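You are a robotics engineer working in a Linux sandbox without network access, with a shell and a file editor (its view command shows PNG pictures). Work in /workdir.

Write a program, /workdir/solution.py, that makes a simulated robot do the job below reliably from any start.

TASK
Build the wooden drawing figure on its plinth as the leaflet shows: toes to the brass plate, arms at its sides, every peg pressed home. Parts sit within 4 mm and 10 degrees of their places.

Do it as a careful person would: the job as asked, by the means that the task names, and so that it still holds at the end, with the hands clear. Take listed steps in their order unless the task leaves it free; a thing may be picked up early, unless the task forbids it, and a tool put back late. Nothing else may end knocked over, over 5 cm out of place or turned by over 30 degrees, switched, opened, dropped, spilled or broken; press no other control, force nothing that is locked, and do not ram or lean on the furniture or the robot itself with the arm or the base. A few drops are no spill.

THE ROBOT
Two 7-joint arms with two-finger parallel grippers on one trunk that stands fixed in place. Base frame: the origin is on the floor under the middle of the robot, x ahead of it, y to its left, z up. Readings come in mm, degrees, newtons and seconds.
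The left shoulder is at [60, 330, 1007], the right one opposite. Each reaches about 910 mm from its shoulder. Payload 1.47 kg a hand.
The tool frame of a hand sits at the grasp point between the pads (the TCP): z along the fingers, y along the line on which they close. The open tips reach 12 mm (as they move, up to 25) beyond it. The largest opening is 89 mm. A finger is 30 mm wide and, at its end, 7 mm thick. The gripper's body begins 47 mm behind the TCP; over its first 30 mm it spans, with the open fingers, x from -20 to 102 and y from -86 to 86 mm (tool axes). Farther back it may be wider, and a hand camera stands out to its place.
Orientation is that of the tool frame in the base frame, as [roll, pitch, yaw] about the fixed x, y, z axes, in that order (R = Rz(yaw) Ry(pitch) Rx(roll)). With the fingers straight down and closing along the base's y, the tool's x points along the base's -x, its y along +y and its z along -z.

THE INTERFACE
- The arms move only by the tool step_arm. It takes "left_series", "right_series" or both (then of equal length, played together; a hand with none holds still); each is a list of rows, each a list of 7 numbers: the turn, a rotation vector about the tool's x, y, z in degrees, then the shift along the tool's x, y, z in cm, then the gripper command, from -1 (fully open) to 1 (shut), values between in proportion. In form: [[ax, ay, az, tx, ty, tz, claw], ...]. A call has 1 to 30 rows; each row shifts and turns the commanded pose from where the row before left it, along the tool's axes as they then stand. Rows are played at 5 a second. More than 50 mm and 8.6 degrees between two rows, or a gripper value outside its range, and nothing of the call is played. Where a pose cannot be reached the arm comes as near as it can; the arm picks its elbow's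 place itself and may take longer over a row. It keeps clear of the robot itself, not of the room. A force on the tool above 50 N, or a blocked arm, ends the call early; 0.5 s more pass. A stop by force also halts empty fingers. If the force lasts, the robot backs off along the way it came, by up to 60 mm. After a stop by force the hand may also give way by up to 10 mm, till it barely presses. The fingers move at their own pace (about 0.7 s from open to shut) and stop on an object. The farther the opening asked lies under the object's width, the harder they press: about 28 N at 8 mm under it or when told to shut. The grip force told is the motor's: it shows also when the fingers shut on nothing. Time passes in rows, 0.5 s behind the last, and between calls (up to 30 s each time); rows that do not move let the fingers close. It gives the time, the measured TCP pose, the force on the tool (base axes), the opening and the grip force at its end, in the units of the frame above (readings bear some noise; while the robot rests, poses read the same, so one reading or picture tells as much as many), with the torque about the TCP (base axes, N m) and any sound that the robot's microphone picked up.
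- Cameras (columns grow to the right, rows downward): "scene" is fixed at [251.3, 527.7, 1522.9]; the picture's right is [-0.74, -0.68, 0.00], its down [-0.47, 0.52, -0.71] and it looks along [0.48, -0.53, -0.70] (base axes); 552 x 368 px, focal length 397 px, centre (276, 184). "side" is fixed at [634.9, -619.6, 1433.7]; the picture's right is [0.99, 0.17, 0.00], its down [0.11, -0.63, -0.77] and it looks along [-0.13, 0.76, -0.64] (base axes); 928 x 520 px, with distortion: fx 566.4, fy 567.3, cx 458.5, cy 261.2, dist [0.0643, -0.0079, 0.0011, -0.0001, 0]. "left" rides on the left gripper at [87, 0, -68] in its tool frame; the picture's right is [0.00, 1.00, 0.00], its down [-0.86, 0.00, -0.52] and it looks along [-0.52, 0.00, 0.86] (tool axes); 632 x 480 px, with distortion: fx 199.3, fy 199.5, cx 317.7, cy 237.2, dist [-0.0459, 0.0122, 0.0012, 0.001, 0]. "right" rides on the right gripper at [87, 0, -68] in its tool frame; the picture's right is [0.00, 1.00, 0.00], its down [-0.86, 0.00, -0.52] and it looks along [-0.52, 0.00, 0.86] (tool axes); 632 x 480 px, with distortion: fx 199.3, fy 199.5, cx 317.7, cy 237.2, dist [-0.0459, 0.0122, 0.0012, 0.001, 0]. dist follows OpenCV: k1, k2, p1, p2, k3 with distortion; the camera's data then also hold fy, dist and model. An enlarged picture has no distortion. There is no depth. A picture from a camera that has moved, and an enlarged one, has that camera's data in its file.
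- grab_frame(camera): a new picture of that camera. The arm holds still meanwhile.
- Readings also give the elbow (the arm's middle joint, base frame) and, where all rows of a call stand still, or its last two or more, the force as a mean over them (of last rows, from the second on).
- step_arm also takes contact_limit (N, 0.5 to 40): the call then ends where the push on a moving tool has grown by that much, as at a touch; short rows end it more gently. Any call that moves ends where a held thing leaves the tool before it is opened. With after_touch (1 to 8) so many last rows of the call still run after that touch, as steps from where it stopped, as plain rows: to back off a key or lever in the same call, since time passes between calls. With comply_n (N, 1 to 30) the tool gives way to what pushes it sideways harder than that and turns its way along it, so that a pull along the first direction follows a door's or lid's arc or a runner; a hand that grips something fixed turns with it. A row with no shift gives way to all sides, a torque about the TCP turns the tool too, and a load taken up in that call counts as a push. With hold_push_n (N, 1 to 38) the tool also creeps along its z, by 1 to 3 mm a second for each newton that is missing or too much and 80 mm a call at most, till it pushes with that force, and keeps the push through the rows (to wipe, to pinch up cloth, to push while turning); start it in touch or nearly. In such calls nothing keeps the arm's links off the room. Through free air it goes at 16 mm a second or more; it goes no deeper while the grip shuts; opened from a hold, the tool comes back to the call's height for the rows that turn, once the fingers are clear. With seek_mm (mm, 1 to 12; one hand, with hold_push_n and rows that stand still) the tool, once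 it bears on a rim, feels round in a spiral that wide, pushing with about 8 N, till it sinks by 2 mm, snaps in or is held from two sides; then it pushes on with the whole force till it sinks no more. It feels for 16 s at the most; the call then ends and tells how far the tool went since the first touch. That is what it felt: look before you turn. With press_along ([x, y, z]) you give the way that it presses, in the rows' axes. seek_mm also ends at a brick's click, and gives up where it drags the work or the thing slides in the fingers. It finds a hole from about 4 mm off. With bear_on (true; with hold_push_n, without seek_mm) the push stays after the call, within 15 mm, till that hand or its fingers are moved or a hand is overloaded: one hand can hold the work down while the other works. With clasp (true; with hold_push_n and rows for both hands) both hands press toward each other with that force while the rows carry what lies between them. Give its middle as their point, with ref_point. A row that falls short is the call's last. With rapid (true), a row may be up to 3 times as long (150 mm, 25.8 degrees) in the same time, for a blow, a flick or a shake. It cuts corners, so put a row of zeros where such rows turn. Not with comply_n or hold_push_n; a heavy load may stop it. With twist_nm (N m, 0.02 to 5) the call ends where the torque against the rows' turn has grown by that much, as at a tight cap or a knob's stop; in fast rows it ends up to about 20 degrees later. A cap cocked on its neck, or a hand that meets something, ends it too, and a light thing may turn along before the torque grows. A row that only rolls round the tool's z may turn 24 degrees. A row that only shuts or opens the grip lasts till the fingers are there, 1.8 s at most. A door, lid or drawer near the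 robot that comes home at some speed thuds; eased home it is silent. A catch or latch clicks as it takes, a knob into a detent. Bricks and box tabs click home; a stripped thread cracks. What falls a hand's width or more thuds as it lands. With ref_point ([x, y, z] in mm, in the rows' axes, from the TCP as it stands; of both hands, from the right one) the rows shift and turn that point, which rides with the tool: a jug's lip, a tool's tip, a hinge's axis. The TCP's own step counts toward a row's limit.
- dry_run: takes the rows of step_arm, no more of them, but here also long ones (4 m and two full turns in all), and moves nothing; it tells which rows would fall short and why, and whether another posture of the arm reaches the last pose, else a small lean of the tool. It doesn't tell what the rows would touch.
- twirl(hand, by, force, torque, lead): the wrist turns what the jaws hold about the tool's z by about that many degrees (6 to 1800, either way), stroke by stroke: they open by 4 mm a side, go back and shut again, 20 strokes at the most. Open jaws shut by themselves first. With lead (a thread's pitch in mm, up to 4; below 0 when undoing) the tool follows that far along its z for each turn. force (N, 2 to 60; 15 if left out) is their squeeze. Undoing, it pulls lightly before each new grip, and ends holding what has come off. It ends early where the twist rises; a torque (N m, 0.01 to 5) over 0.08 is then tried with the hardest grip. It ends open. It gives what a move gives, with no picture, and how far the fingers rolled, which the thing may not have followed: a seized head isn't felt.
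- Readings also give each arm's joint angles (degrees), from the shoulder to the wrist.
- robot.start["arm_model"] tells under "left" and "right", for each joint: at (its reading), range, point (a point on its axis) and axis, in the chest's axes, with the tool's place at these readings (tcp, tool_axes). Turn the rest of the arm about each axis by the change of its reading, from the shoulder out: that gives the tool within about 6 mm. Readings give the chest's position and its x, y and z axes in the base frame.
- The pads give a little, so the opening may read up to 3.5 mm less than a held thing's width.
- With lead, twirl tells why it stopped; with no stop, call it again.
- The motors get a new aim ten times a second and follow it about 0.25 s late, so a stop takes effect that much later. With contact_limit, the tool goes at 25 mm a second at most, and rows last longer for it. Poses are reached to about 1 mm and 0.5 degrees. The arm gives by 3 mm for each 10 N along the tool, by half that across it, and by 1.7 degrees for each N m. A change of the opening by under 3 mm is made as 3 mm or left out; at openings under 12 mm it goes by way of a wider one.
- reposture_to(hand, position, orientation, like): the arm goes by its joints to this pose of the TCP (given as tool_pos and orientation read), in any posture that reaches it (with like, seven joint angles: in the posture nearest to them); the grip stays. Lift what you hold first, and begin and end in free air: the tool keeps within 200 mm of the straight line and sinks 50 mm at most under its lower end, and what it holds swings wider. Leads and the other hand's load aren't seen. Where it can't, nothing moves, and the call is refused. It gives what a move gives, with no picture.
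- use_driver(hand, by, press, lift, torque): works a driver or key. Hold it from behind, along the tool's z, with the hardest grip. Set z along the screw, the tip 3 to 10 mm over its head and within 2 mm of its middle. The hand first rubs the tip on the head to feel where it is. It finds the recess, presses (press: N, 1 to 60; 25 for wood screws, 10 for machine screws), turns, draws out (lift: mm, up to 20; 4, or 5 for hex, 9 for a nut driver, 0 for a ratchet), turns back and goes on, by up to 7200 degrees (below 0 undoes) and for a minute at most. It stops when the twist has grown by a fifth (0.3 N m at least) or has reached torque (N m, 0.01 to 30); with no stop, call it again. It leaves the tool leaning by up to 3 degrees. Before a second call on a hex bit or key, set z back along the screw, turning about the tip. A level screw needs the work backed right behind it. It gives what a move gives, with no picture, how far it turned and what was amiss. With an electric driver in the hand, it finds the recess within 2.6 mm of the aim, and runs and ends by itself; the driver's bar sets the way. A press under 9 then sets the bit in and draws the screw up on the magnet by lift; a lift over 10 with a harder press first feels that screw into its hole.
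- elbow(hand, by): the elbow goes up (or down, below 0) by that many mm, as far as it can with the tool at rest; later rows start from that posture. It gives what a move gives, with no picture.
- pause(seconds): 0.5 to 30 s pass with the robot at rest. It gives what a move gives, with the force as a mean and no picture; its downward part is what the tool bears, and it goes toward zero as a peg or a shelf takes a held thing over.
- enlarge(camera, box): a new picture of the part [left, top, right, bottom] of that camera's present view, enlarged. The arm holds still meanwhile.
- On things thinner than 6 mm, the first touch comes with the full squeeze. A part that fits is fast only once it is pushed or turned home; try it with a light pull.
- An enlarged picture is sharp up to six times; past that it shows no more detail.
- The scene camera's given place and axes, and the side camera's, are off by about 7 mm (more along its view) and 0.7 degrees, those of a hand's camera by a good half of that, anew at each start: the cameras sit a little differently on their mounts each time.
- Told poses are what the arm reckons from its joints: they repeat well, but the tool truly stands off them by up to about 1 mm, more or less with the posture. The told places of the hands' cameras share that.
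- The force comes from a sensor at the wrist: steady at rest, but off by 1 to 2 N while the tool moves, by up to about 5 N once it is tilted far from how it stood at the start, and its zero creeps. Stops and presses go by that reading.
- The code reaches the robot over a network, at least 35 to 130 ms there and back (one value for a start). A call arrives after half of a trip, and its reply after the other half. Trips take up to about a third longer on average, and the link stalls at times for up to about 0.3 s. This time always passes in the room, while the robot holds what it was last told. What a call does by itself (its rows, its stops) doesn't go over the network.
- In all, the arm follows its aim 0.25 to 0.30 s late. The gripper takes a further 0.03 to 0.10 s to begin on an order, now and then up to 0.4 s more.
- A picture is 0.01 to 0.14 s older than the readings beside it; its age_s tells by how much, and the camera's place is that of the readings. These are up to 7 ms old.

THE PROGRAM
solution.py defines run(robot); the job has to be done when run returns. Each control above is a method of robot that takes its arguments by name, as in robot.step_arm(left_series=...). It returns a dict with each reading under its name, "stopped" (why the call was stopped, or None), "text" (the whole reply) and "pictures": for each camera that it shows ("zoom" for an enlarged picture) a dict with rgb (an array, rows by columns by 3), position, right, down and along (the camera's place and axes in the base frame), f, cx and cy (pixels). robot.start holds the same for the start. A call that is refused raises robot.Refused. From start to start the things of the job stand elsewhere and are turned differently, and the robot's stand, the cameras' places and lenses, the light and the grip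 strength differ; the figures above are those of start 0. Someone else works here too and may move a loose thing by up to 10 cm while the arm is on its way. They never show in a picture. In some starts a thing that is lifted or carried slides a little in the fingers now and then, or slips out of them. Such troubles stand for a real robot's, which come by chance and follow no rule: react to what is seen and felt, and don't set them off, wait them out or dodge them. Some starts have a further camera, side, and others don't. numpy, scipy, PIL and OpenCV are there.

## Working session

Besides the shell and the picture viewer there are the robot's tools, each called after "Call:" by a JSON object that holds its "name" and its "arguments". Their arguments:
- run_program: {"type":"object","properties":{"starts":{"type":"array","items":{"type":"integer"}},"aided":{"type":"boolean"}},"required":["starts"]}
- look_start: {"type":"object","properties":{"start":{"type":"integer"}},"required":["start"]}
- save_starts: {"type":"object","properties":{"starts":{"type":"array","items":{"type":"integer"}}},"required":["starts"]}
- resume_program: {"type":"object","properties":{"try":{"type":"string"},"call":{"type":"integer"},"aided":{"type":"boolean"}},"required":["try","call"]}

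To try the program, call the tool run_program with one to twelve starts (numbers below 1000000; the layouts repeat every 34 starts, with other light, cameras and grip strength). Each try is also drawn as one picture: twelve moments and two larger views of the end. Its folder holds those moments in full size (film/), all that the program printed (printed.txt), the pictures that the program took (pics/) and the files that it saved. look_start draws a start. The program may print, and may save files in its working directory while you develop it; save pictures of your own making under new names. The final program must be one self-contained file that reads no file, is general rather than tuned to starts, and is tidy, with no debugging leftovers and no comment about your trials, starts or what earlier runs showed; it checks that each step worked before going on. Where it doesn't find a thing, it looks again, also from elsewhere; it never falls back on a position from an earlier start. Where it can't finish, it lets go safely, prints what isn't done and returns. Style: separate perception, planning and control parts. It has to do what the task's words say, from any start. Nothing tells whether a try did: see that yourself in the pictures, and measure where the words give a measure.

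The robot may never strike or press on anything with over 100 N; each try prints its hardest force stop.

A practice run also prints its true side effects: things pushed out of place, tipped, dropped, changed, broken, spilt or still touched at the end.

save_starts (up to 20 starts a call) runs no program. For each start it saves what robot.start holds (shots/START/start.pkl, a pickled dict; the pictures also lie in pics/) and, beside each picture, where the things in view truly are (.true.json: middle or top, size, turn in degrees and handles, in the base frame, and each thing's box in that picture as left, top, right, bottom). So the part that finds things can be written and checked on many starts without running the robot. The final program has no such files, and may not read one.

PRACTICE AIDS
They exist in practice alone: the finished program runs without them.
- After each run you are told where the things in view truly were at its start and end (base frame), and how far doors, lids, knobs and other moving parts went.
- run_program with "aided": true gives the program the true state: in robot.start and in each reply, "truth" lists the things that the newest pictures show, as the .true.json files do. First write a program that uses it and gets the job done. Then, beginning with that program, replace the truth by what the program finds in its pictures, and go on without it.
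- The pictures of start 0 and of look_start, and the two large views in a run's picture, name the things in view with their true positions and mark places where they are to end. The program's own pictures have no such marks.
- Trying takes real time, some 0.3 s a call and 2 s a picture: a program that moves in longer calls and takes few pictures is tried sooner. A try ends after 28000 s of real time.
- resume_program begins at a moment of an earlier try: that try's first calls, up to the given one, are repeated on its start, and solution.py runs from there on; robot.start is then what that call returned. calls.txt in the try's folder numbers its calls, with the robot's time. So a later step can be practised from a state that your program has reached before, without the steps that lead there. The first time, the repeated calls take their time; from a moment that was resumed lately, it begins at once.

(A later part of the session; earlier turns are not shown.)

```bash
cd /workdir; ls; cmp solution.py final/v2.py && echo same; cat src/*.py | cmp - solution.py && echo srcsame; wc -l src/*.py
```

```text
dev
final
pics
runs
shots
solution.py
src
start0
same
srcsame
   101 src/00_head.py
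   133 src/10_shapes.py
   105 src/20_kit.py
   174 src/30_robot.py
   104 src/40_view.py
   187 src/42_fit.py
   237 src/44_search.py
   299 src/46_scene.py
   159 src/60_space.py
   473 src/70_grips.py
   179 src/80_hand.py
   134 src/85_rig.py
   469 src/90_job.py
  2754 total
```

```bash
cd /workdir; cat src/90_job.py
```

```text
class Job:
    """Builds the figure step by step, checking each move, and tries anew after a setback."""

    TRIES = 12  # for each step
    SEARCHES = 5  # for a part that is not found
    SEEN = 0.4  # the agreement from which a part counts as being where it is expected
    ASKEW = 6.0  # the angle from which a part is turned straight
    SEARCH = [0 * Z, 0 * Z] + [1.8 * bearing(angle) for angle in (0, 180, 60, 240, 120, 300)]  # aims around a hole

    def __init__(self, robot):
        self.rig = Rig(robot)
        self.hands = self.rig.hands
        self.scene = self.overview = None  # what is known, and the latest survey
        self.pressed = {"plinth"}  # the places whose pegs are home
        self.doubts = []  # parts that may have moved a little
        self.lost = True  # whether the whole table has to be looked over
        self.surveys = self.misses = 0
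        self.failed_grips = []

    def run(self):
        for shape in dict.fromkeys(step.shape for step in STEPS):
            if not self.build([step for step in STEPS if step.shape is shape]):
                break
        self.finish()

    def build(self, steps):
        """Does the steps of one kind of part, and tells whether all of them are done."""
        self.failed_grips, self.misses = [], 0
        for _ in range(self.TRIES * len(steps)):
            try:
                self.update(steps)
                self.advance(max((step for step in steps if step.name not in self.pressed), key=self._urgency))
            except Setback as setback:
                print(f"{steps[0].shape.name}: {setback}")
                self.recover()
            if self.pressed.issuperset(step.name for step in steps):
                return True
            if self.misses == self.SEARCHES:
                break
        return False

    def _urgency(self, step):
        """Of two like steps, one that is begun comes first, then the one farther from the robot."""
        return step.name in self.scene.figure, self.scene.target(step)[0, 3]

    def advance(self, step):
        if step.name not in self.scene.figure:
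            hand = next((hand for hand in self.hands.values() if hand.shape is step.shape), None) or self.fetch(step)
            if hand is None:
                return
            self.insert(*self.ready_to_place(hand, step), step)
        self.check(step)
        if step.name in self.pressed:
            return
        if abs(self.scene.askew(step, self.scene.figure[step.name])) > self.ASKEW:
            self.straighten(step)
        else:
            self.press_from_above(step)

    def fetch(self, step):
        """Gives the hand that has picked up a part for a step; None where the part was only laid into the open."""
        if all(part.shape is not step.shape for part in self.scene.loose) and not self.search(step.shape):
            self.misses += 1
            raise Setback("it was not found")
        parts = [part for part in self.scene.loose if part.shape is step.shape]
        part, stance, only_move = Planner(self.scene, step).pick(parts, self.failed_grips)
        if part is None:
            self.lost = True
            raise Setback("there is no way to take it")
        hand = self.pick_up(part, stance, only_move)
        if not only_move:
            return hand
        if in_the_open(self.rig.relief, part.middle):
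            return self.lay_down(hand, [self.rig.random.choice((-45, 0, 45))])  # so that it comes to rest in another way
        return self.lay_down(hand)

    # ---- looking

    def _map(self, without=()):
        self.rig.relief = Relief(self.scene.things(without))

    def update(self, steps):
        """Brings the scene up to date as far as is needed."""
        while self.doubts and not self.lost:
            part = self.doubts.pop()
            self.lost = not self.inspect(part, [part.shape])
        if not self.lost:
            at_hand = [part.shape for part in self.scene.loose] + [hand.shape for hand in self.hands.values()]
            self.lost = steps[0].shape not in at_hand and any(step.name not in self.scene.figure for step in steps)
        if self.lost:
            self.survey()
        self._map()

    def survey(self):
        """Looks over the whole table and then closely at each part that seems to lie about."""
        rig, before = self.rig, self.scene
        rig.relief = Relief(UNSEEN + (before.things() if before else []))
        views, fingers = [], []
        for side in SIDES:
            views += rig.tour(side, min(25 * self.surveys, 60))
            if before is None:
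                fingers.append(rig.fingers(side))
                fit_mount(*fingers[-1])
        self.surveys += 1
        survey = Survey(views)
        scene = survey.fixtures(fingers)
        if scene is None:
            raise Setback("the plinth or a board was not found")
        scene.held = [hand.shape for hand in self.hands.values()]
        unconfirmed = survey.known_parts(scene, before, self.pressed)
        settle(scene.things([scene.leaflet]), views, loose_views=views, fingers=fingers)
        guesses = unconfirmed + self.doubts + survey.strays(scene, min(5 + 5 * self.surveys, 30))
        self.scene, self.overview, self.doubts, self.lost = scene, survey, [], False
        self._map()
        for guess in guesses:
            if scene.missing() and not covered(guess.middle, scene.things()):
                self.inspect(guess, scene.missing())

    def search(self, shape):
        """Looks closely at the patches that stand out from the table, whatever they looked like from afar."""
        known = self.scene.things()
        points = self.overview.places(shape, self.overview.cues(known), known, 2 + 2 * self.surveys)
        return any(self.inspect(Thing(shape, pose(None, point - shape.middle)), [shape]) for point in points[:16])

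    def inspect(self, guess, shapes):
        """Looks from two sides at a place where a part may lie, and enters the part that is there in the scene."""
        rig, known, point, views = self.rig, self.scene.things(), guess.middle, []
        probes = point + 9 * np.array([X, -X, Y, -Y, Z])
        span = 50 + 2.2 * max(shape.radius for shape in shapes)
        for side in SIDES if point[1] > 0 else SIDES[::-1]:
            rig.park(other(side))
            while len(views) < 2 and rig.observe(side, probes, known, (40, 55, 70), [view.eye for view in views]):
                views.append(rig.picture(side, point, span))
            if len(views) == 2:
                break
        score, part = max((match_near(shape, point, views, known, True, [guess.pose] * (shape is guess.shape))
                           for shape in set(shapes)), key=lambda pair: pair[0])
        if score < 0.6 or any(overlap(part, thing) > 3 for thing in known):
            return False
        self.scene.loose.append(part)
        self._map()
        return True

    def measure_hold(self, hand, views):
        """Finds how the part really sits in the fingers."""
        part = hand.part
        if hand.opening < 3:
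            raise Setback("it slipped out of the fingers")
        score = fit_held(part, hand.tool, views, self.scene.things())
        if not (hand.holds(hand.hold.width) if score is None else score > self.SEEN):
            raise Setback("it does not show in the fingers")
        hand.hold.tool = inverse(part.pose) @ hand.tool

    def _own_view(self, hand):
        part = hand.part
        centre = part.middle if hand.shape is not ARM else place(part.pose, (12, 0, -20))
        return self.rig.picture(hand.side, centre, min(2 * hand.shape.radius, 80) + 35)

    # ---- handling

    def _approach(self, part, stance):
        """Brings the open hand over a part and looks at it. Gives the tool pose for taking it; None if it is not there."""
        rig, hand, expected = self.rig, self.hands[stance.side], part.pose
        rig.withdraw(hand.side)
        hand.grip(stance.opening)
        rig.come_over(hand.side, stance.tool, 40)
        hand.rest()
        score = recheck(part, [rig.picture(hand.side, part.middle, 2 * part.shape.radius + 35)], self.scene.things())
        distance, angle = unlike(part.shape, part.pose, expected)
        if score > self.SEEN and distance < 5 and angle < 10:
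            return corrected(stance.tool, part.pose @ inverse(expected))
        return None

    @staticmethod
    def _close_on(hand, tool):
        hand.move(shifted(tool, (hand.aim[2, 3] - tool[2, 3]) * Z))
        if hand.creep(tool, 5):
            if hand.tool[2, 3] > tool[2, 3] + 2:
                raise Setback("the fingers met something on their way down")
            hand.glide(shifted(hand.aim, 1.5 * Z))
        hand.grip(0)

    def pick_up(self, part, stance, rough):
        rig, hand = self.rig, self.hands[stance.side]
        self.failed_grips.append(stance.grip)  # till it has served
        tool = self._approach(part, stance)
        self.scene.loose.remove(part)
        self.doubts.append(part)
        if tool is None:
            self.failed_grips.pop()
            raise Setback("it is not where it was seen")
        self._close_on(hand, tool)
        if not (hand.holds(stance.grip.width) or rough and hand.opening > 0.5 * stance.grip.width):
            hand.grip(stance.opening)
            raise Setback("the fingers did not take it as planned")
        hand.shape, hand.hold = part.shape, Grip(stance.grip.tool, stance.grip.width)
        self.doubts.remove(part)
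        self._map()
        if hand.glide(shifted(hand.aim, (PEG + 4) * Z), 4, contact_limit=12):
            raise Setback("it did not come up freely")
        if part.shape is ARM:
            hand.move(shifted(tool, doorstep(ARM, part.pose)))
        rig.withdraw(hand.side)
        if hand.opening < 3:
            raise Setback("it slipped out of the fingers")
        if rough:
            self.failed_grips.pop()
        return hand

    def lay_down(self, hand, tilts=range(-45, 46, 5)):
        """Lays the held part on a free spot of the table, where it is looked at anew."""
        tool = laying(self.scene, hand.side, hand.hold, hand.shape, hand.tool[:3, 3], tilts)
        if tool is None:
            raise Setback("there is no free spot for it")
        self.rig.come_over(hand.side, tool)
        if hand.creep(tool):
            hand.glide(shifted(hand.aim, 1.0 * Z))
        self.doubts.append(hand.part)
        self.let_go(hand, 10)
        self.rig.withdraw(hand.side)

    @staticmethod
    def let_go(hand, gap):
        hand.grip(max(hand.opening, hand.hold.width) + gap)
        hand.shape = hand.hold = None

    def ready_to_place(self, hand, step):
        """Passes the part to the other hand where that is needed. Gives the hand that is to place it, and its stance."""
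        planner = Planner(self.scene, step)
        self.measure_hold(hand, [self._own_view(hand)])
        for _ in range(4):
            stance = planner.placing(hand.side, hand.hold)
            if stance is not None:
                return hand, stance
            meeting = planner.handover(hand.side, hand.hold, False, 2.2) or planner.handover(hand.side, hand.hold, True, 1)
            if meeting is None:
                break
            hand = self.hand_over(hand, meeting)
        raise Setback("it can't be placed from this grip")

    def hand_over(self, giver, meeting):
        """Gives the hand that holds the part afterwards: still the giver, if the part has slid too far for the plan."""
        rig, taker, grip = self.rig, self.hands[other(giver.side)], meeting.grip

        def grasp(back):
            return giver.part.pose @ grip.tool @ pose(None, -back * Z)

        rig.withdraw(taker.side)
        taker.grip(grip.width + Handover.GAP)
        rig.travel(giver.side, meeting.joints[giver.side])
        rig.travel(taker.side, taker.linkage.follow(meeting.joints[taker.side], grasp(Handover.RUN_UP)), make_way=False)
        start = taker.aim
        try:
            for back in (55, 22):
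                taker.move(grasp(back))
                span = min(2 * giver.shape.radius, 80) + 35
                self.measure_hold(giver, [rig.picture(taker.side, grasp(-15)[:3, 3], span), self._own_view(giver)])
                if Handover.gaps(giver.hold, Handover.extents(grip, -1)[None])[0] < 0.5:
                    return giver
            if taker.creep(grasp(0)) and apart(taker.tool, grasp(0))[0] > 1.5:
                raise Setback("the hands met before the part was reached")
            taker.grip(0)
            if not taker.holds(grip.width):
                raise Setback("the second hand did not take it")
            taker.shape, taker.hold = giver.shape, Grip(grip.tool, grip.width)
            self.let_go(giver, Handover.GAP - 3)
            giver.move(giver.aim @ pose(None, -Handover.RUN_UP * Z))
        finally:
            if taker.shape is None:
                taker.grip(grip.width + Handover.GAP)
                taker.glide(start)
        self.measure_hold(taker, [self._own_view(taker)])
        return taker

    # ---- building

    def _seated_tool(self, hand, step):
        """The tool pose that puts the held part into its place."""
        held = hand.part.pose
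        frames = likenesses(step.shape, self.scene.target(step), held)
        return min(frames, key=lambda frame: apart(frame, held)[1]) @ hand.hold.tool

    def _sight(self, hand, step, sides):
        """Measures the held part and its place in the same pictures. Tells whether the part showed well.

        Beside the hand's own camera, the other one looks from where it is watching and from so many new sides."""
        rig, scene, part, watcher = self.rig, self.scene, hand.part, other(hand.side)
        hole, figure = scene.target(step)[:3, 3], list(scene.figure.values())
        probes = np.vstack([hole + 7 * np.array([X, -X, Y, -Y]) + Z, place(part.pose, np.outer((-7, -3, 2, 8), Z))])
        centre, span = (hole + part.pose[:3, 3]) / 2 + 5 * Z, 80 + 25 * (step.shape.radius > 25)
        views = [rig.picture(hand.side, centre, span)]
        if rig.sees(watcher, centre):
            views.append(rig.picture(watcher, centre, span))
        for _ in range(sides):
            if rig.observe(watcher, probes, scene.things(), (12, 25, 40), [view.eye for view in views]):
                views.append(rig.picture(watcher, centre, span))
        for view in views[1:]:
            align(view, figure, scene.things() + [part])
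        seen = (fit_held(part, hand.tool, views, scene.things(), figure[-2:]) or 0) > self.SEEN
        fit_figure(scene, views, [part])
        if min(agreement(scene.figure[name], views, scene.things() + [part], 0.6) for name in step.bearers) < 0.3:
            self.lost = True
            raise Setback("the figure is not where it was seen")
        if seen:
            hand.hold.tool = inverse(part.pose) @ hand.tool
        return seen

    def _hover(self, hand, step, sides):
        """Lines the held part up over its hole. Gives the tool pose at which the part is home."""
        for _ in range(4):
            seen, sides = self._sight(hand, step, sides), 1
            seated = self._seated_tool(hand, step)
            if seen and np.linalg.norm((seated - hand.tool)[:2, 3]) < 4 and apart(seated, hand.tool)[1] < 4:
                return seated
            if hand.creep(shifted(seated, (PEG + 12) * Z), 6):
                raise Setback("it met something over its place")
        raise Setback("it can't be lined up with its hole")

    def _enter(self, hand, step, seated):
        """Lowers the peg into its hole, feeling for the way, and presses on it. Tells whether it went in."""
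        link, peg = self.rig.link, self.scene.target(step)[:3, 3]
        if hand.creep(shifted(seated, (PEG + 3.5) * Z), 6):
            return False
        hand.rest(2)
        unloaded, snaps = hand.force, link.snaps
        if hand.creep(shifted(seated, 2.5 * Z), 4, 2):
            hand.press(peg, unloaded, 6.5 if step.shape.swings else 12, seated[2, 3] + 4)
        if hand.opening < 3:
            raise Setback("it slipped out of the fingers")
        if hand.tool[2, 3] > seated[2, 3] + 5:
            return False
        if step.shape.swings and link.snaps == snaps:
            self._square(hand, step)
        if step.shape is not ARM or np.linalg.norm((place(hand.tool, 18 * Z) - peg)[:2]) < 14:
            hand.press(peg, unloaded, 22, seated[2, 3] - 2)
        if link.snaps > snaps:
            self.pressed.add(step.name)
            return True
        hand.hold.tool = inverse(shifted(hand.part.pose, max(peg[2] - hand.part.pose[2, 3], 0) * Z)) @ hand.tool
        return not self._sight(hand, step, 0) or (hand.part.pose - self.scene.target(step))[2, 3] < 4.5

    def _square(self, hand, step):
        """Turns the held part on its peg till it faces as it should. It can't be turned once it has snapped in."""
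        for _ in range(3):
            part = self.scene.expected(step)
            part.pose = shifted(part.pose, 2 * Z)
            angle = self.scene.askew(step, part) if self._view_seated(part) > self.SEEN else 0
            if abs(angle) < self.ASKEW / 2:
                return
            hand.glide(swung(hand.aim, part.pose[:3, 3], angle), 2, contact_limit=8)
            hand.hold.tool = inverse(swung(part.pose, part.pose[:3, 3], angle)) @ hand.tool

    def insert(self, hand, stance, step):
        """Sets the held part's peg into its hole, presses on it and lets go."""
        rig, scene = self.rig, self.scene
        hover = shifted(stance.tool, doorstep(step.shape, stance.frame))
        rig.come_over(hand.side, hover)
        if hand.creep(hover, 6, 5):
            self.lost = True
            raise Setback("it met something over the figure")
        for attempt, offset in enumerate(self.SEARCH):
            if attempt < 2 or attempt % 3 == 2:
                seated = self._hover(hand, step, 1 if rig.sees(other(hand.side), scene.target(step)[:3, 3]) else 2)
            if self._enter(hand, step, shifted(seated, offset)):
                break
            hand.move(shifted(hand.aim, 12 * Z))
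        else:
            raise Setback("its peg did not find the hole")
        scene.figure[step.name] = scene.expected(step)
        self.let_go(hand, stance.opening - stance.grip.width)
        self._map()
        rig.withdraw(hand.side)

    def _view_seated(self, part):
        """Measures a part in its place against the rest of the figure, and gives its agreement."""
        rig, joint, things = self.rig, place(part.pose, 10 * Z), self.scene.things([part]) + [part]
        for side in SIDES:
            if not any(rig.sees(camera, joint) for camera in SIDES):
                rig.observe(side, joint + 15 * np.array([X, -X, Y, -Y]), things, (12, 25, 40))
        views = [rig.picture(side, joint, 100) for side in SIDES if rig.sees(side, joint)]
        rest = [thing for thing in self.scene.figure.values() if thing is not part]
        for view in views:
            align(view, rest, things)
        return fit_seated(part, views, things, rest)

    def check(self, step):
        """Looks whether the part of a step stands in its place, and gives how high it stands over it."""
        part = self.scene.figure[step.name]
        if self._view_seated(part) < 0.3 and step.name not in self.pressed:
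            del self.scene.figure[step.name]
            self.lost = True
            raise Setback("it does not stand in its place")
        return (part.pose - self.scene.target(step))[2, 3]

    def straighten(self, step):
        """Takes hold of a part that stands askew and is not yet pressed home, and turns it on its peg."""
        part = self.scene.figure[step.name]
        stance = twisting(self.scene, part)
        tool = None if stance is None else self._approach(part, stance)
        if tool is None:
            raise Setback("it stands askew and can't be taken")
        hand, peg, angle = self.hands[stance.side], part.pose[:3, 3], self.scene.askew(step, part)
        self._close_on(hand, tool)
        hand.glide(swung(hand.aim, peg, angle), 2, contact_limit=8)
        hand.grip(stance.opening)
        part.pose = swung(part.pose, peg, angle)
        self._map()
        self.rig.withdraw(hand.side)

    def press_from_above(self, step):
        """Presses a part home with the shut fingertips. One that does not snap has to bear the full force and sit flush."""
        rig, scene, part = self.rig, self.scene, self.scene.figure[step.name]
        top, stance = top_of(step.shape), poking(scene, part)
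        if stance is None:
            raise Setback("its top can't be reached")
        hand = self.hands[stance.side]
        rig.withdraw(hand.side)
        hand.grip(0)
        rig.come_over(hand.side, stance.tool)
        hand.rest()
        fit_figure(scene, [rig.picture(hand.side, place(part.pose, top - 15 * Z), 110)])
        tool = shifted(stance.tool, place(part.pose, top) - place(stance.frame, top))
        hand.move(shifted(tool, 8 * Z))
        hand.rest(2)
        unloaded, snaps = hand.force, rig.link.snaps
        hand.creep(shifted(tool, -1 * Z), 4, 2)
        borne = hand.press(place(part.pose, top), unloaded, 30, tool[2, 3] - 6) > 27
        rig.withdraw(hand.side)
        if rig.link.snaps == snaps and (not borne or self.check(step) > 2.5):
            raise Setback("it did not go home")
        self.pressed.add(step.name)

    # ---- ending

    def recover(self, giving_up=False):
        """Gets the hands into free air and empty; a part is kept while it is not known where there is room for it."""
        for hand in self.hands.values():
            try:
                if hand.shape is not None and hand.opening < 3:
                    hand.shape = hand.hold = None
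                    self.lost = True
                if self.scene is not None:
                    self.rig.relief = Relief(self.scene.things() + self.doubts)
                self.rig.withdraw(hand.side)
                if hand.shape is not None and (giving_up or not self.lost):
                    self.lay_down(hand)
            except Setback as setback:
                print(f"while recovering: {setback}")

    def finish(self):
        self.recover(giving_up=True)
        for side in SIDES:
            try:
                self.rig.park(side)
            except Setback as setback:
                print(f"while parking: {setback}")
        faults = [f"{step.name}: {fault}" for step in STEPS for fault in filter(None, [self._fault(step)])]
        print(f"Not done. {'; '.join(faults)}." if faults else "The figure is built.")

    def _fault(self, step):
        if step.name not in self.pressed:
            return "not pressed into its place"
        return "stands askew" if abs(self.scene.askew(step, self.scene.figure[step.name])) > 10 else None


def run(robot):
    Job(robot).run()
```

```bash
cd /workdir; cat src/60_space.py src/85_rig.py
```

```text
# ======================================================================================================================
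# PLANNING
# ======================================================================================================================

# What may stand on the table before it has been seen.
UNSEEN = [Thing(Shape("unseen", [block(300, half_y, 0, height)], spacing=100), seat(x + 300, y, TABLE))
          for x, y, half_y, height in ((400, 0, 500, 100), (520, 0, 500, 180), (780, 200, 300, 270))]


class Relief:
    """The height of all that stands on the table, seen from above in cells of 1 mm."""

    CORNER, SIZE, COARSE = np.array([200, -700]), (850, 1400), 5

    def __init__(self, things):
        self.heights = np.full(self.SIZE, TABLE, np.float32)
        self.heights[970 - self.CORNER[0]:] = 1010  # the furniture behind the table
        self._grown = {}
        for thing in things:
            for hull in thing.shape.hulls:
                self._add(hull, thing.pose)

    def _add(self, hull, frame):
        corners = place(frame, hull.corners)[:, :2] - self.CORNER
        low = np.clip(corners.min(0).astype(int) - 1, 0, self.SIZE)
        high = np.clip(corners.max(0).astype(int) + 3, 0, self.SIZE)
        cells = np.stack(np.meshgrid(*map(np.arange, low, high), indexing="ij"), -1) + self.CORNER
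        origins = place(inverse(frame), np.dstack([cells, np.zeros(cells.shape[:2])]))
        bottom, top = hull.span(origins, frame[2, :3], 0.2)
        window = self.heights[low[0]:high[0], low[1]:high[1]]
        np.maximum(window, np.where(top > bottom, top, 0), out=window, casting="unsafe")

    def headroom(self, points, margin):
        """How high each point is over all that lies within a margin beside it."""
        cell = 1 if margin < 10 else self.COARSE
        if margin not in self._grown:
            pooled = cv2.dilate(self.heights, np.ones((cell, cell), np.uint8))[::cell, ::cell]
            offsets = np.arange(-int(margin / cell), int(margin / cell) + 1) * cell
            self._grown[margin] = cv2.dilate(pooled, (np.hypot(*np.meshgrid(offsets, offsets)) <= margin).astype(np.uint8))
        heights = self._grown[margin]
        rows, columns = (np.clip((points[..., n] - self.CORNER[n]) / cell + 0.5, 0, heights.shape[n] - 1).astype(np.int32)
                         for n in (0, 1))
        return points[..., 2] - heights[rows, columns]


def awkwardness(side, joints):
    """A cost for postures: low for a high elbow and for joints that are far from their ends."""
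    linkage = LINKAGES[side]
    elbow = linkage.links(joints)[4]
    return ((1300 - elbow[..., 2]) / 120 + (joints[..., 0] / 110) ** 2 + (joints[..., 2] / 90) ** 2
            + 0.4 * (joints[..., 4] / 90) ** 2 + (np.maximum(0, 40 - linkage.slack(joints)) / 14) ** 2
            + (np.maximum(0, 58 - joints[..., 3]) / 12) ** 2 + (np.maximum(0, 42 - joints[..., 3]) / 4) ** 2
            + (np.maximum(0, joints[..., 5] - 110) / 12) ** 2)


class Space:
    """Where one arm is free to be, given the things on the table, the other arm and what the hand carries."""

    BERTH = 22  # kept around the hand on its way through the air
    GAP = 35  # kept to the other arm
    POST = np.array([30.0, 0.0])

    def __init__(self, side, relief, other_joints=None, opening=FULL_OPENING, load=None):
        self.side, self.linkage, self.relief = side, LINKAGES[side], relief
        self.other_balls = None if other_joints is None else LINKAGES[other(side)].balls(other_joints)
        self.hand = np.concatenate([Gripper.at(opening).coarse] + ([] if load is None else [load]))
        self.gap = self.GAP

    def _arm_room(self, joints):
        """The room to spare between the links and each of: the table, the trunk, the own arm and the other arm."""
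        balls, radii = self.linkage.balls(joints), Linkage.RADII
        links, sizes = balls[..., 3:10, :], radii[3:10]
        rooms = [(self.relief.headroom(links, 60) - sizes - 8).min(-1), (self.relief.headroom(links, 85) - sizes / 2).min(-1),
                 (np.linalg.norm(balls[..., 2:, :2] - self.POST, axis=-1) - radii[2:] - 70).min(-1),
                 gaps(balls[..., 8:, :], radii[8:], balls[..., :4, :], radii[:4]).min((-1, -2)),
                 gaps(balls[..., 11:, :], radii[11:], balls[..., 4:7, :], radii[4:7]).min((-1, -2))]
        if self.other_balls is not None:
            rooms.append(gaps(balls, radii, self.other_balls, radii).min((-1, -2)) - self.gap)
        return np.stack(rooms, -1)

    def _room(self, joints):
        """The same, and that between the hand and the table."""
        *_, tool, _, _, tcp = self.linkage.links(joints)
        points = tcp[..., None, :] + self.hand @ np.swapaxes(tool, -1, -2)
        below = self.relief.headroom(points, self.BERTH).min(-1, keepdims=True) - self.BERTH + 5
        return np.concatenate([self._arm_room(joints), below], -1)

    def arm_clear(self, joints):
        return (self._arm_room(joints) > 0).all(-1)

    def rise_needed(self, tool):
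        """How far the hand has to go up from a pose to be in free air."""
        return max(0.0, self.BERTH + 3 - self.relief.headroom(place(tool, self.hand), self.BERTH + 5).min())

    def within_reach(self, target):
        return np.linalg.norm(place(target, -Linkage.HAND[2] * Z) - self.linkage.shoulder) < 720

    def effort(self, target):
        """The cost of the best posture for a tool pose; infinite where there is none."""
        joints = self.linkage.postures(target, step=7.0) if self.within_reach(target) else []
        return awkwardness(self.side, joints[self.arm_clear(joints)]).min(initial=np.inf) if len(joints) else np.inf

    def posture(self, target, near=None, rise=0.0):
        """The best posture for a tool pose, as it stands a given height over the pose, and its cost."""
        joints = self.linkage.postures(target)
        joints = joints[self.arm_clear(joints)]
        costs = awkwardness(self.side, joints)
        if near is not None:
            costs = costs + (((joints - near) / [90, 90, 90, 120, 150, 150, 200]) ** 2).sum(-1)
        for n in np.argsort(costs)[:6:2]:
            above = self.linkage.follow(joints[n], shifted(target, rise * Z)) if rise else joints[n]
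            if above is not None and self.arm_clear(above) and np.abs(above - joints[n]).max() < 30 + rise / 3:
                return above, costs[n]
        return None, np.inf

    def passable(self, a, b):
        """Whether the straight line between two postures is free. Where room lacks at an end, it has to grow from there."""
        count = int(np.abs((b - a) * [1, 1, 1, 1, 0.6, 0.6, 0.3]).max() / 1.5) + 2
        room = self._room(np.linspace(a, b, count + 1))
        least = np.minimum(np.maximum.accumulate(room), np.maximum.accumulate(room[::-1])[::-1]) - 3
        return (room > np.minimum(least, 0)).all()

    def route(self, start, goal, random):
        """Postures to pass through on straight lines in joint space; None where no way is found."""
        if self._room(goal).min() < -self.gap:
            return None
        if self.passable(start, goal):
            return [goal]
        trees = [[start]], [[goal]]
        for attempt in range(600):
            grown, far = trees[attempt % 2], trees[1 - attempt % 2]
            branch = grown[random.integers(len(grown)) if attempt > 40 else 0]
            if attempt % 4 < 2:
                shift = random.normal(0, 50, 3) + (-40, 0, 90)
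                node = self.linkage.follow(branch[-1], shifted(self.linkage.tool(branch[-1]), shift))
            else:
                node = branch[-1] + (far[0][0] - branch[-1]) * random.uniform(0, 0.6) + random.normal(0, 15, 7)
            free = node is not None and self.linkage.slack(node) >= 8 and self._room(node).min() >= 0
            if not (free and self.passable(branch[-1], node)):
                continue
            grown.append(branch + [node])
            for twig in (far[0], far[-1]):
                if self.passable(node, twig[-1]):
                    path = grown[-1] + twig[::-1]
                    return self._straightened(path[::-1] if attempt % 2 else path)
        return None

    def _straightened(self, path):
        result, here = [], 0
        while here < len(path) - 1:
            here = next(n for n in range(len(path) - 1, here, -1) if n == here + 1 or self.passable(path[here], path[n]))
            result.append(path[here])
        return result


def gaps(a, a_radii, b, b_radii):
    return np.linalg.norm(a[..., :, None, :] - b[..., None, :, :], axis=-1) - a_radii[:, None] - b_radii


class Rig:
    """Both arms with their cameras: travels through free air and takes pictures."""

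    # For the left camera, and mirrored for the right one: the eye, what it looks at, and which way is up.
    TOUR = np.array([((400, 70, 1060), (630, 200, 750), Z), ((670, 60, 1085), (620, 70, 750), -Y),
                     ((640, 320, 1085), (615, 260, 750), X), ((430, 420, 1060), (620, 170, 750), Z)])
    MIRRORS = {"left": np.array([1, 1, 1]), "right": np.array([1, -1, 1])}

    def __init__(self, robot):
        self.link = Link(robot)
        self.hands = {side: Hand(self.link, side) for side in SIDES}
        self.mounts = {side: Mount() for side in SIDES}
        self.lenses = {side: {key: robot.start["pictures"][side][key] for key in ("f", "cx", "cy")} for side in SIDES}
        self.relief = Relief(UNSEEN)
        self.random = np.random.default_rng(0)

    def space(self, side, alone=False):
        hand, partner = self.hands[side], self.hands[other(side)]
        load = place(inverse(hand.hold.tool), hand.shape.skin[::12]) if hand.shape else None
        return Space(side, self.relief, None if alone else partner.joints, hand.opening, load)

    def withdraw(self, side):
        """Lifts a hand into free air: straight up, or as steeply as the arm's reach allows."""
        hand = self.hands[side]
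        for _ in range(3):
            rise = self.space(side).rise_needed(hand.aim)
            if rise < 1:
                break
            inward = unit((hand.linkage.shoulder - hand.aim[:3, 3]) * (1, 1, 0))
            targets = [shifted(hand.aim, rise * (Z + slant * inward)) for slant in (0, 0.2, 0.5, 1, 2)]
            hand.move(next((target for target in targets if hand.linkage.follow(hand.joints, target) is not None), targets[0]))

    def park(self, side):
        """Takes an arm out of the way. Where the other one bars its path, that one goes first."""
        if not (self._retire(side) or self._retire(other(side)) and self._retire(side)):
            raise Setback(f"the {side} arm found no free way")

    def _retire(self, side):
        parked = pose(DOWN @ turn(Y, 20), self.MIRRORS[side] * (350, 380, 1100))
        if apart(self.hands[side].tool, parked)[0] < 10:
            return True
        self.withdraw(side)
        joints, _ = self.space(side, alone=True).posture(parked)
        return joints is not None and self._go(side, joints)

    def travel(self, side, joints, make_way=True, beyond=()):
        """Goes through free air to a posture. The other arm makes way, also for the postures that are to follow."""
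        if joints is None:
            raise Setback(f"the {side} arm has no posture for its next place")
        hand = self.hands[side]
        self.withdraw(side)
        way = np.vstack([np.linspace(hand.joints, joints, 30)[1:], *beyond])
        if make_way and not self.space(side).arm_clear(way).all():
            self.park(other(side))
        if not self._go(side, joints):
            raise Setback(f"the {side} arm found no free way")

    def _go(self, side, joints):
        """Follows a free way to a posture, and plans anew where the arm strays from it. Tells whether it got there."""
        hand = self.hands[side]
        for _ in range(4):
            route = self.space(side).route(hand.joints, joints, self.random)
            if route is None or all(hand.swing(posture) for posture in route):
                return route is not None
        return False

    def come_over(self, side, tool, least=0.0):
        """Brings a hand into free air straight over a pose, in a posture from which it can go down to it."""
        hand, space = self.hands[side], self.space(side, alone=True)
        rise = max(space.rise_needed(tool), least)
        joints, _ = space.posture(tool, hand.joints, rise)
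        if joints is None:
            joints, _ = space.posture(tool, None, rise)
        below = None if joints is None else hand.linkage.follow(joints, tool)
        self.travel(side, joints, beyond=[] if below is None else [below])

    def observe(self, side, probes, covers, elevations, other_eyes=()):
        """Takes a camera to where it sees some points well. Tells whether there is such a place."""
        hand, partner, space = self.hands[side], self.hands[other(side)], self.space(side)
        space.gap += 10
        covers = covers + [Thing(Gripper.at(partner.opening), partner.tool)]
        self.withdraw(side)
        for joints in itertools.islice(viewpoints(space, hand.joints, probes, covers, elevations, other_eyes), 6):
            if self._go(side, joints):
                hand.rest()
                return True
        return False

    def sees(self, side, point):
        """Whether a point is near a camera and well within its picture."""
        right, down, along = EYE_AXES @ (place(inverse(self.hands[side].tool), point) - EYE)
        return along < 400 and abs(right) < 0.8 * along and abs(down) < 0.9 * along

    def picture(self, side, centre, span):
        """An enlarged picture that is so many mm high around a point."""
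        lens = self.lenses[side]
        right, down, along = EYE_AXES @ (place(inverse(self.hands[side].tool), centre) - EYE)
        pixel = np.array([lens["cx"], lens["cy"]]) + lens["f"] * np.array([right, down]) / along
        return self._enlarged(side, pixel, 480 * along / (lens["f"] * span))

    def _enlarged(self, side, pixel, zoom):
        size = np.array([632, 480])
        half = size / 2 / np.clip(zoom, 1.2, 6)
        pixel = np.clip(pixel, half, size - half)
        reply = self.link.call("enlarge", camera=side, box=np.r_[pixel - half, pixel + half].tolist())
        grippers = [Thing(Gripper.at(hand.opening), hand.tool) for hand in self.hands.values()]
        return View(reply["pictures"]["zoom"], self.mounts[side], grippers)

    def fingers(self, side):
        """A hand's fingers and a view of them, which shows how the camera sits, though hardly how far off."""
        hand = self.hands[side]
        hand.grip(40)
        view = self._enlarged(side, (self.lenses[side]["cx"], 300), 3)
        plates = Thing(finger_plates(hand.opening), hand.tool)
        return Tie(plates, hand.tool, (0.3, 0.3, 3, 0.1, 0.1, 0.1), axes=turn_onto(Z, 20 * Z - EYE)), view

    def tour(self, side, spread):
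        """A camera's views of the table, from places that stray from the usual ones by about a spread."""
        self.park(other(side))
        views, hand, space = [], self.hands[side], self.space(side)
        for eye, target, up in self.TOUR * self.MIRRORS[side]:
            eye = eye + spread * self.random.uniform(-1, 1, 3)
            for drawn in (0, 0.15, 0.3, 0.45):
                tool = camera_pose(eye + drawn * (space.linkage.shoulder - eye) * (1, 1, 0), target, up)
                tool = camera_pose(place(tool, EYE) + 1.3 * space.rise_needed(tool) * Z, target, up)
                joints = None if space.rise_needed(tool) else space.posture(tool, hand.joints)[0]
                if joints is not None:
                    self.travel(side, joints)
                    hand.rest()
                    views.append(self._enlarged(side, (self.lenses[side]["cx"], 172), 1.9))
                    break
        return views
```

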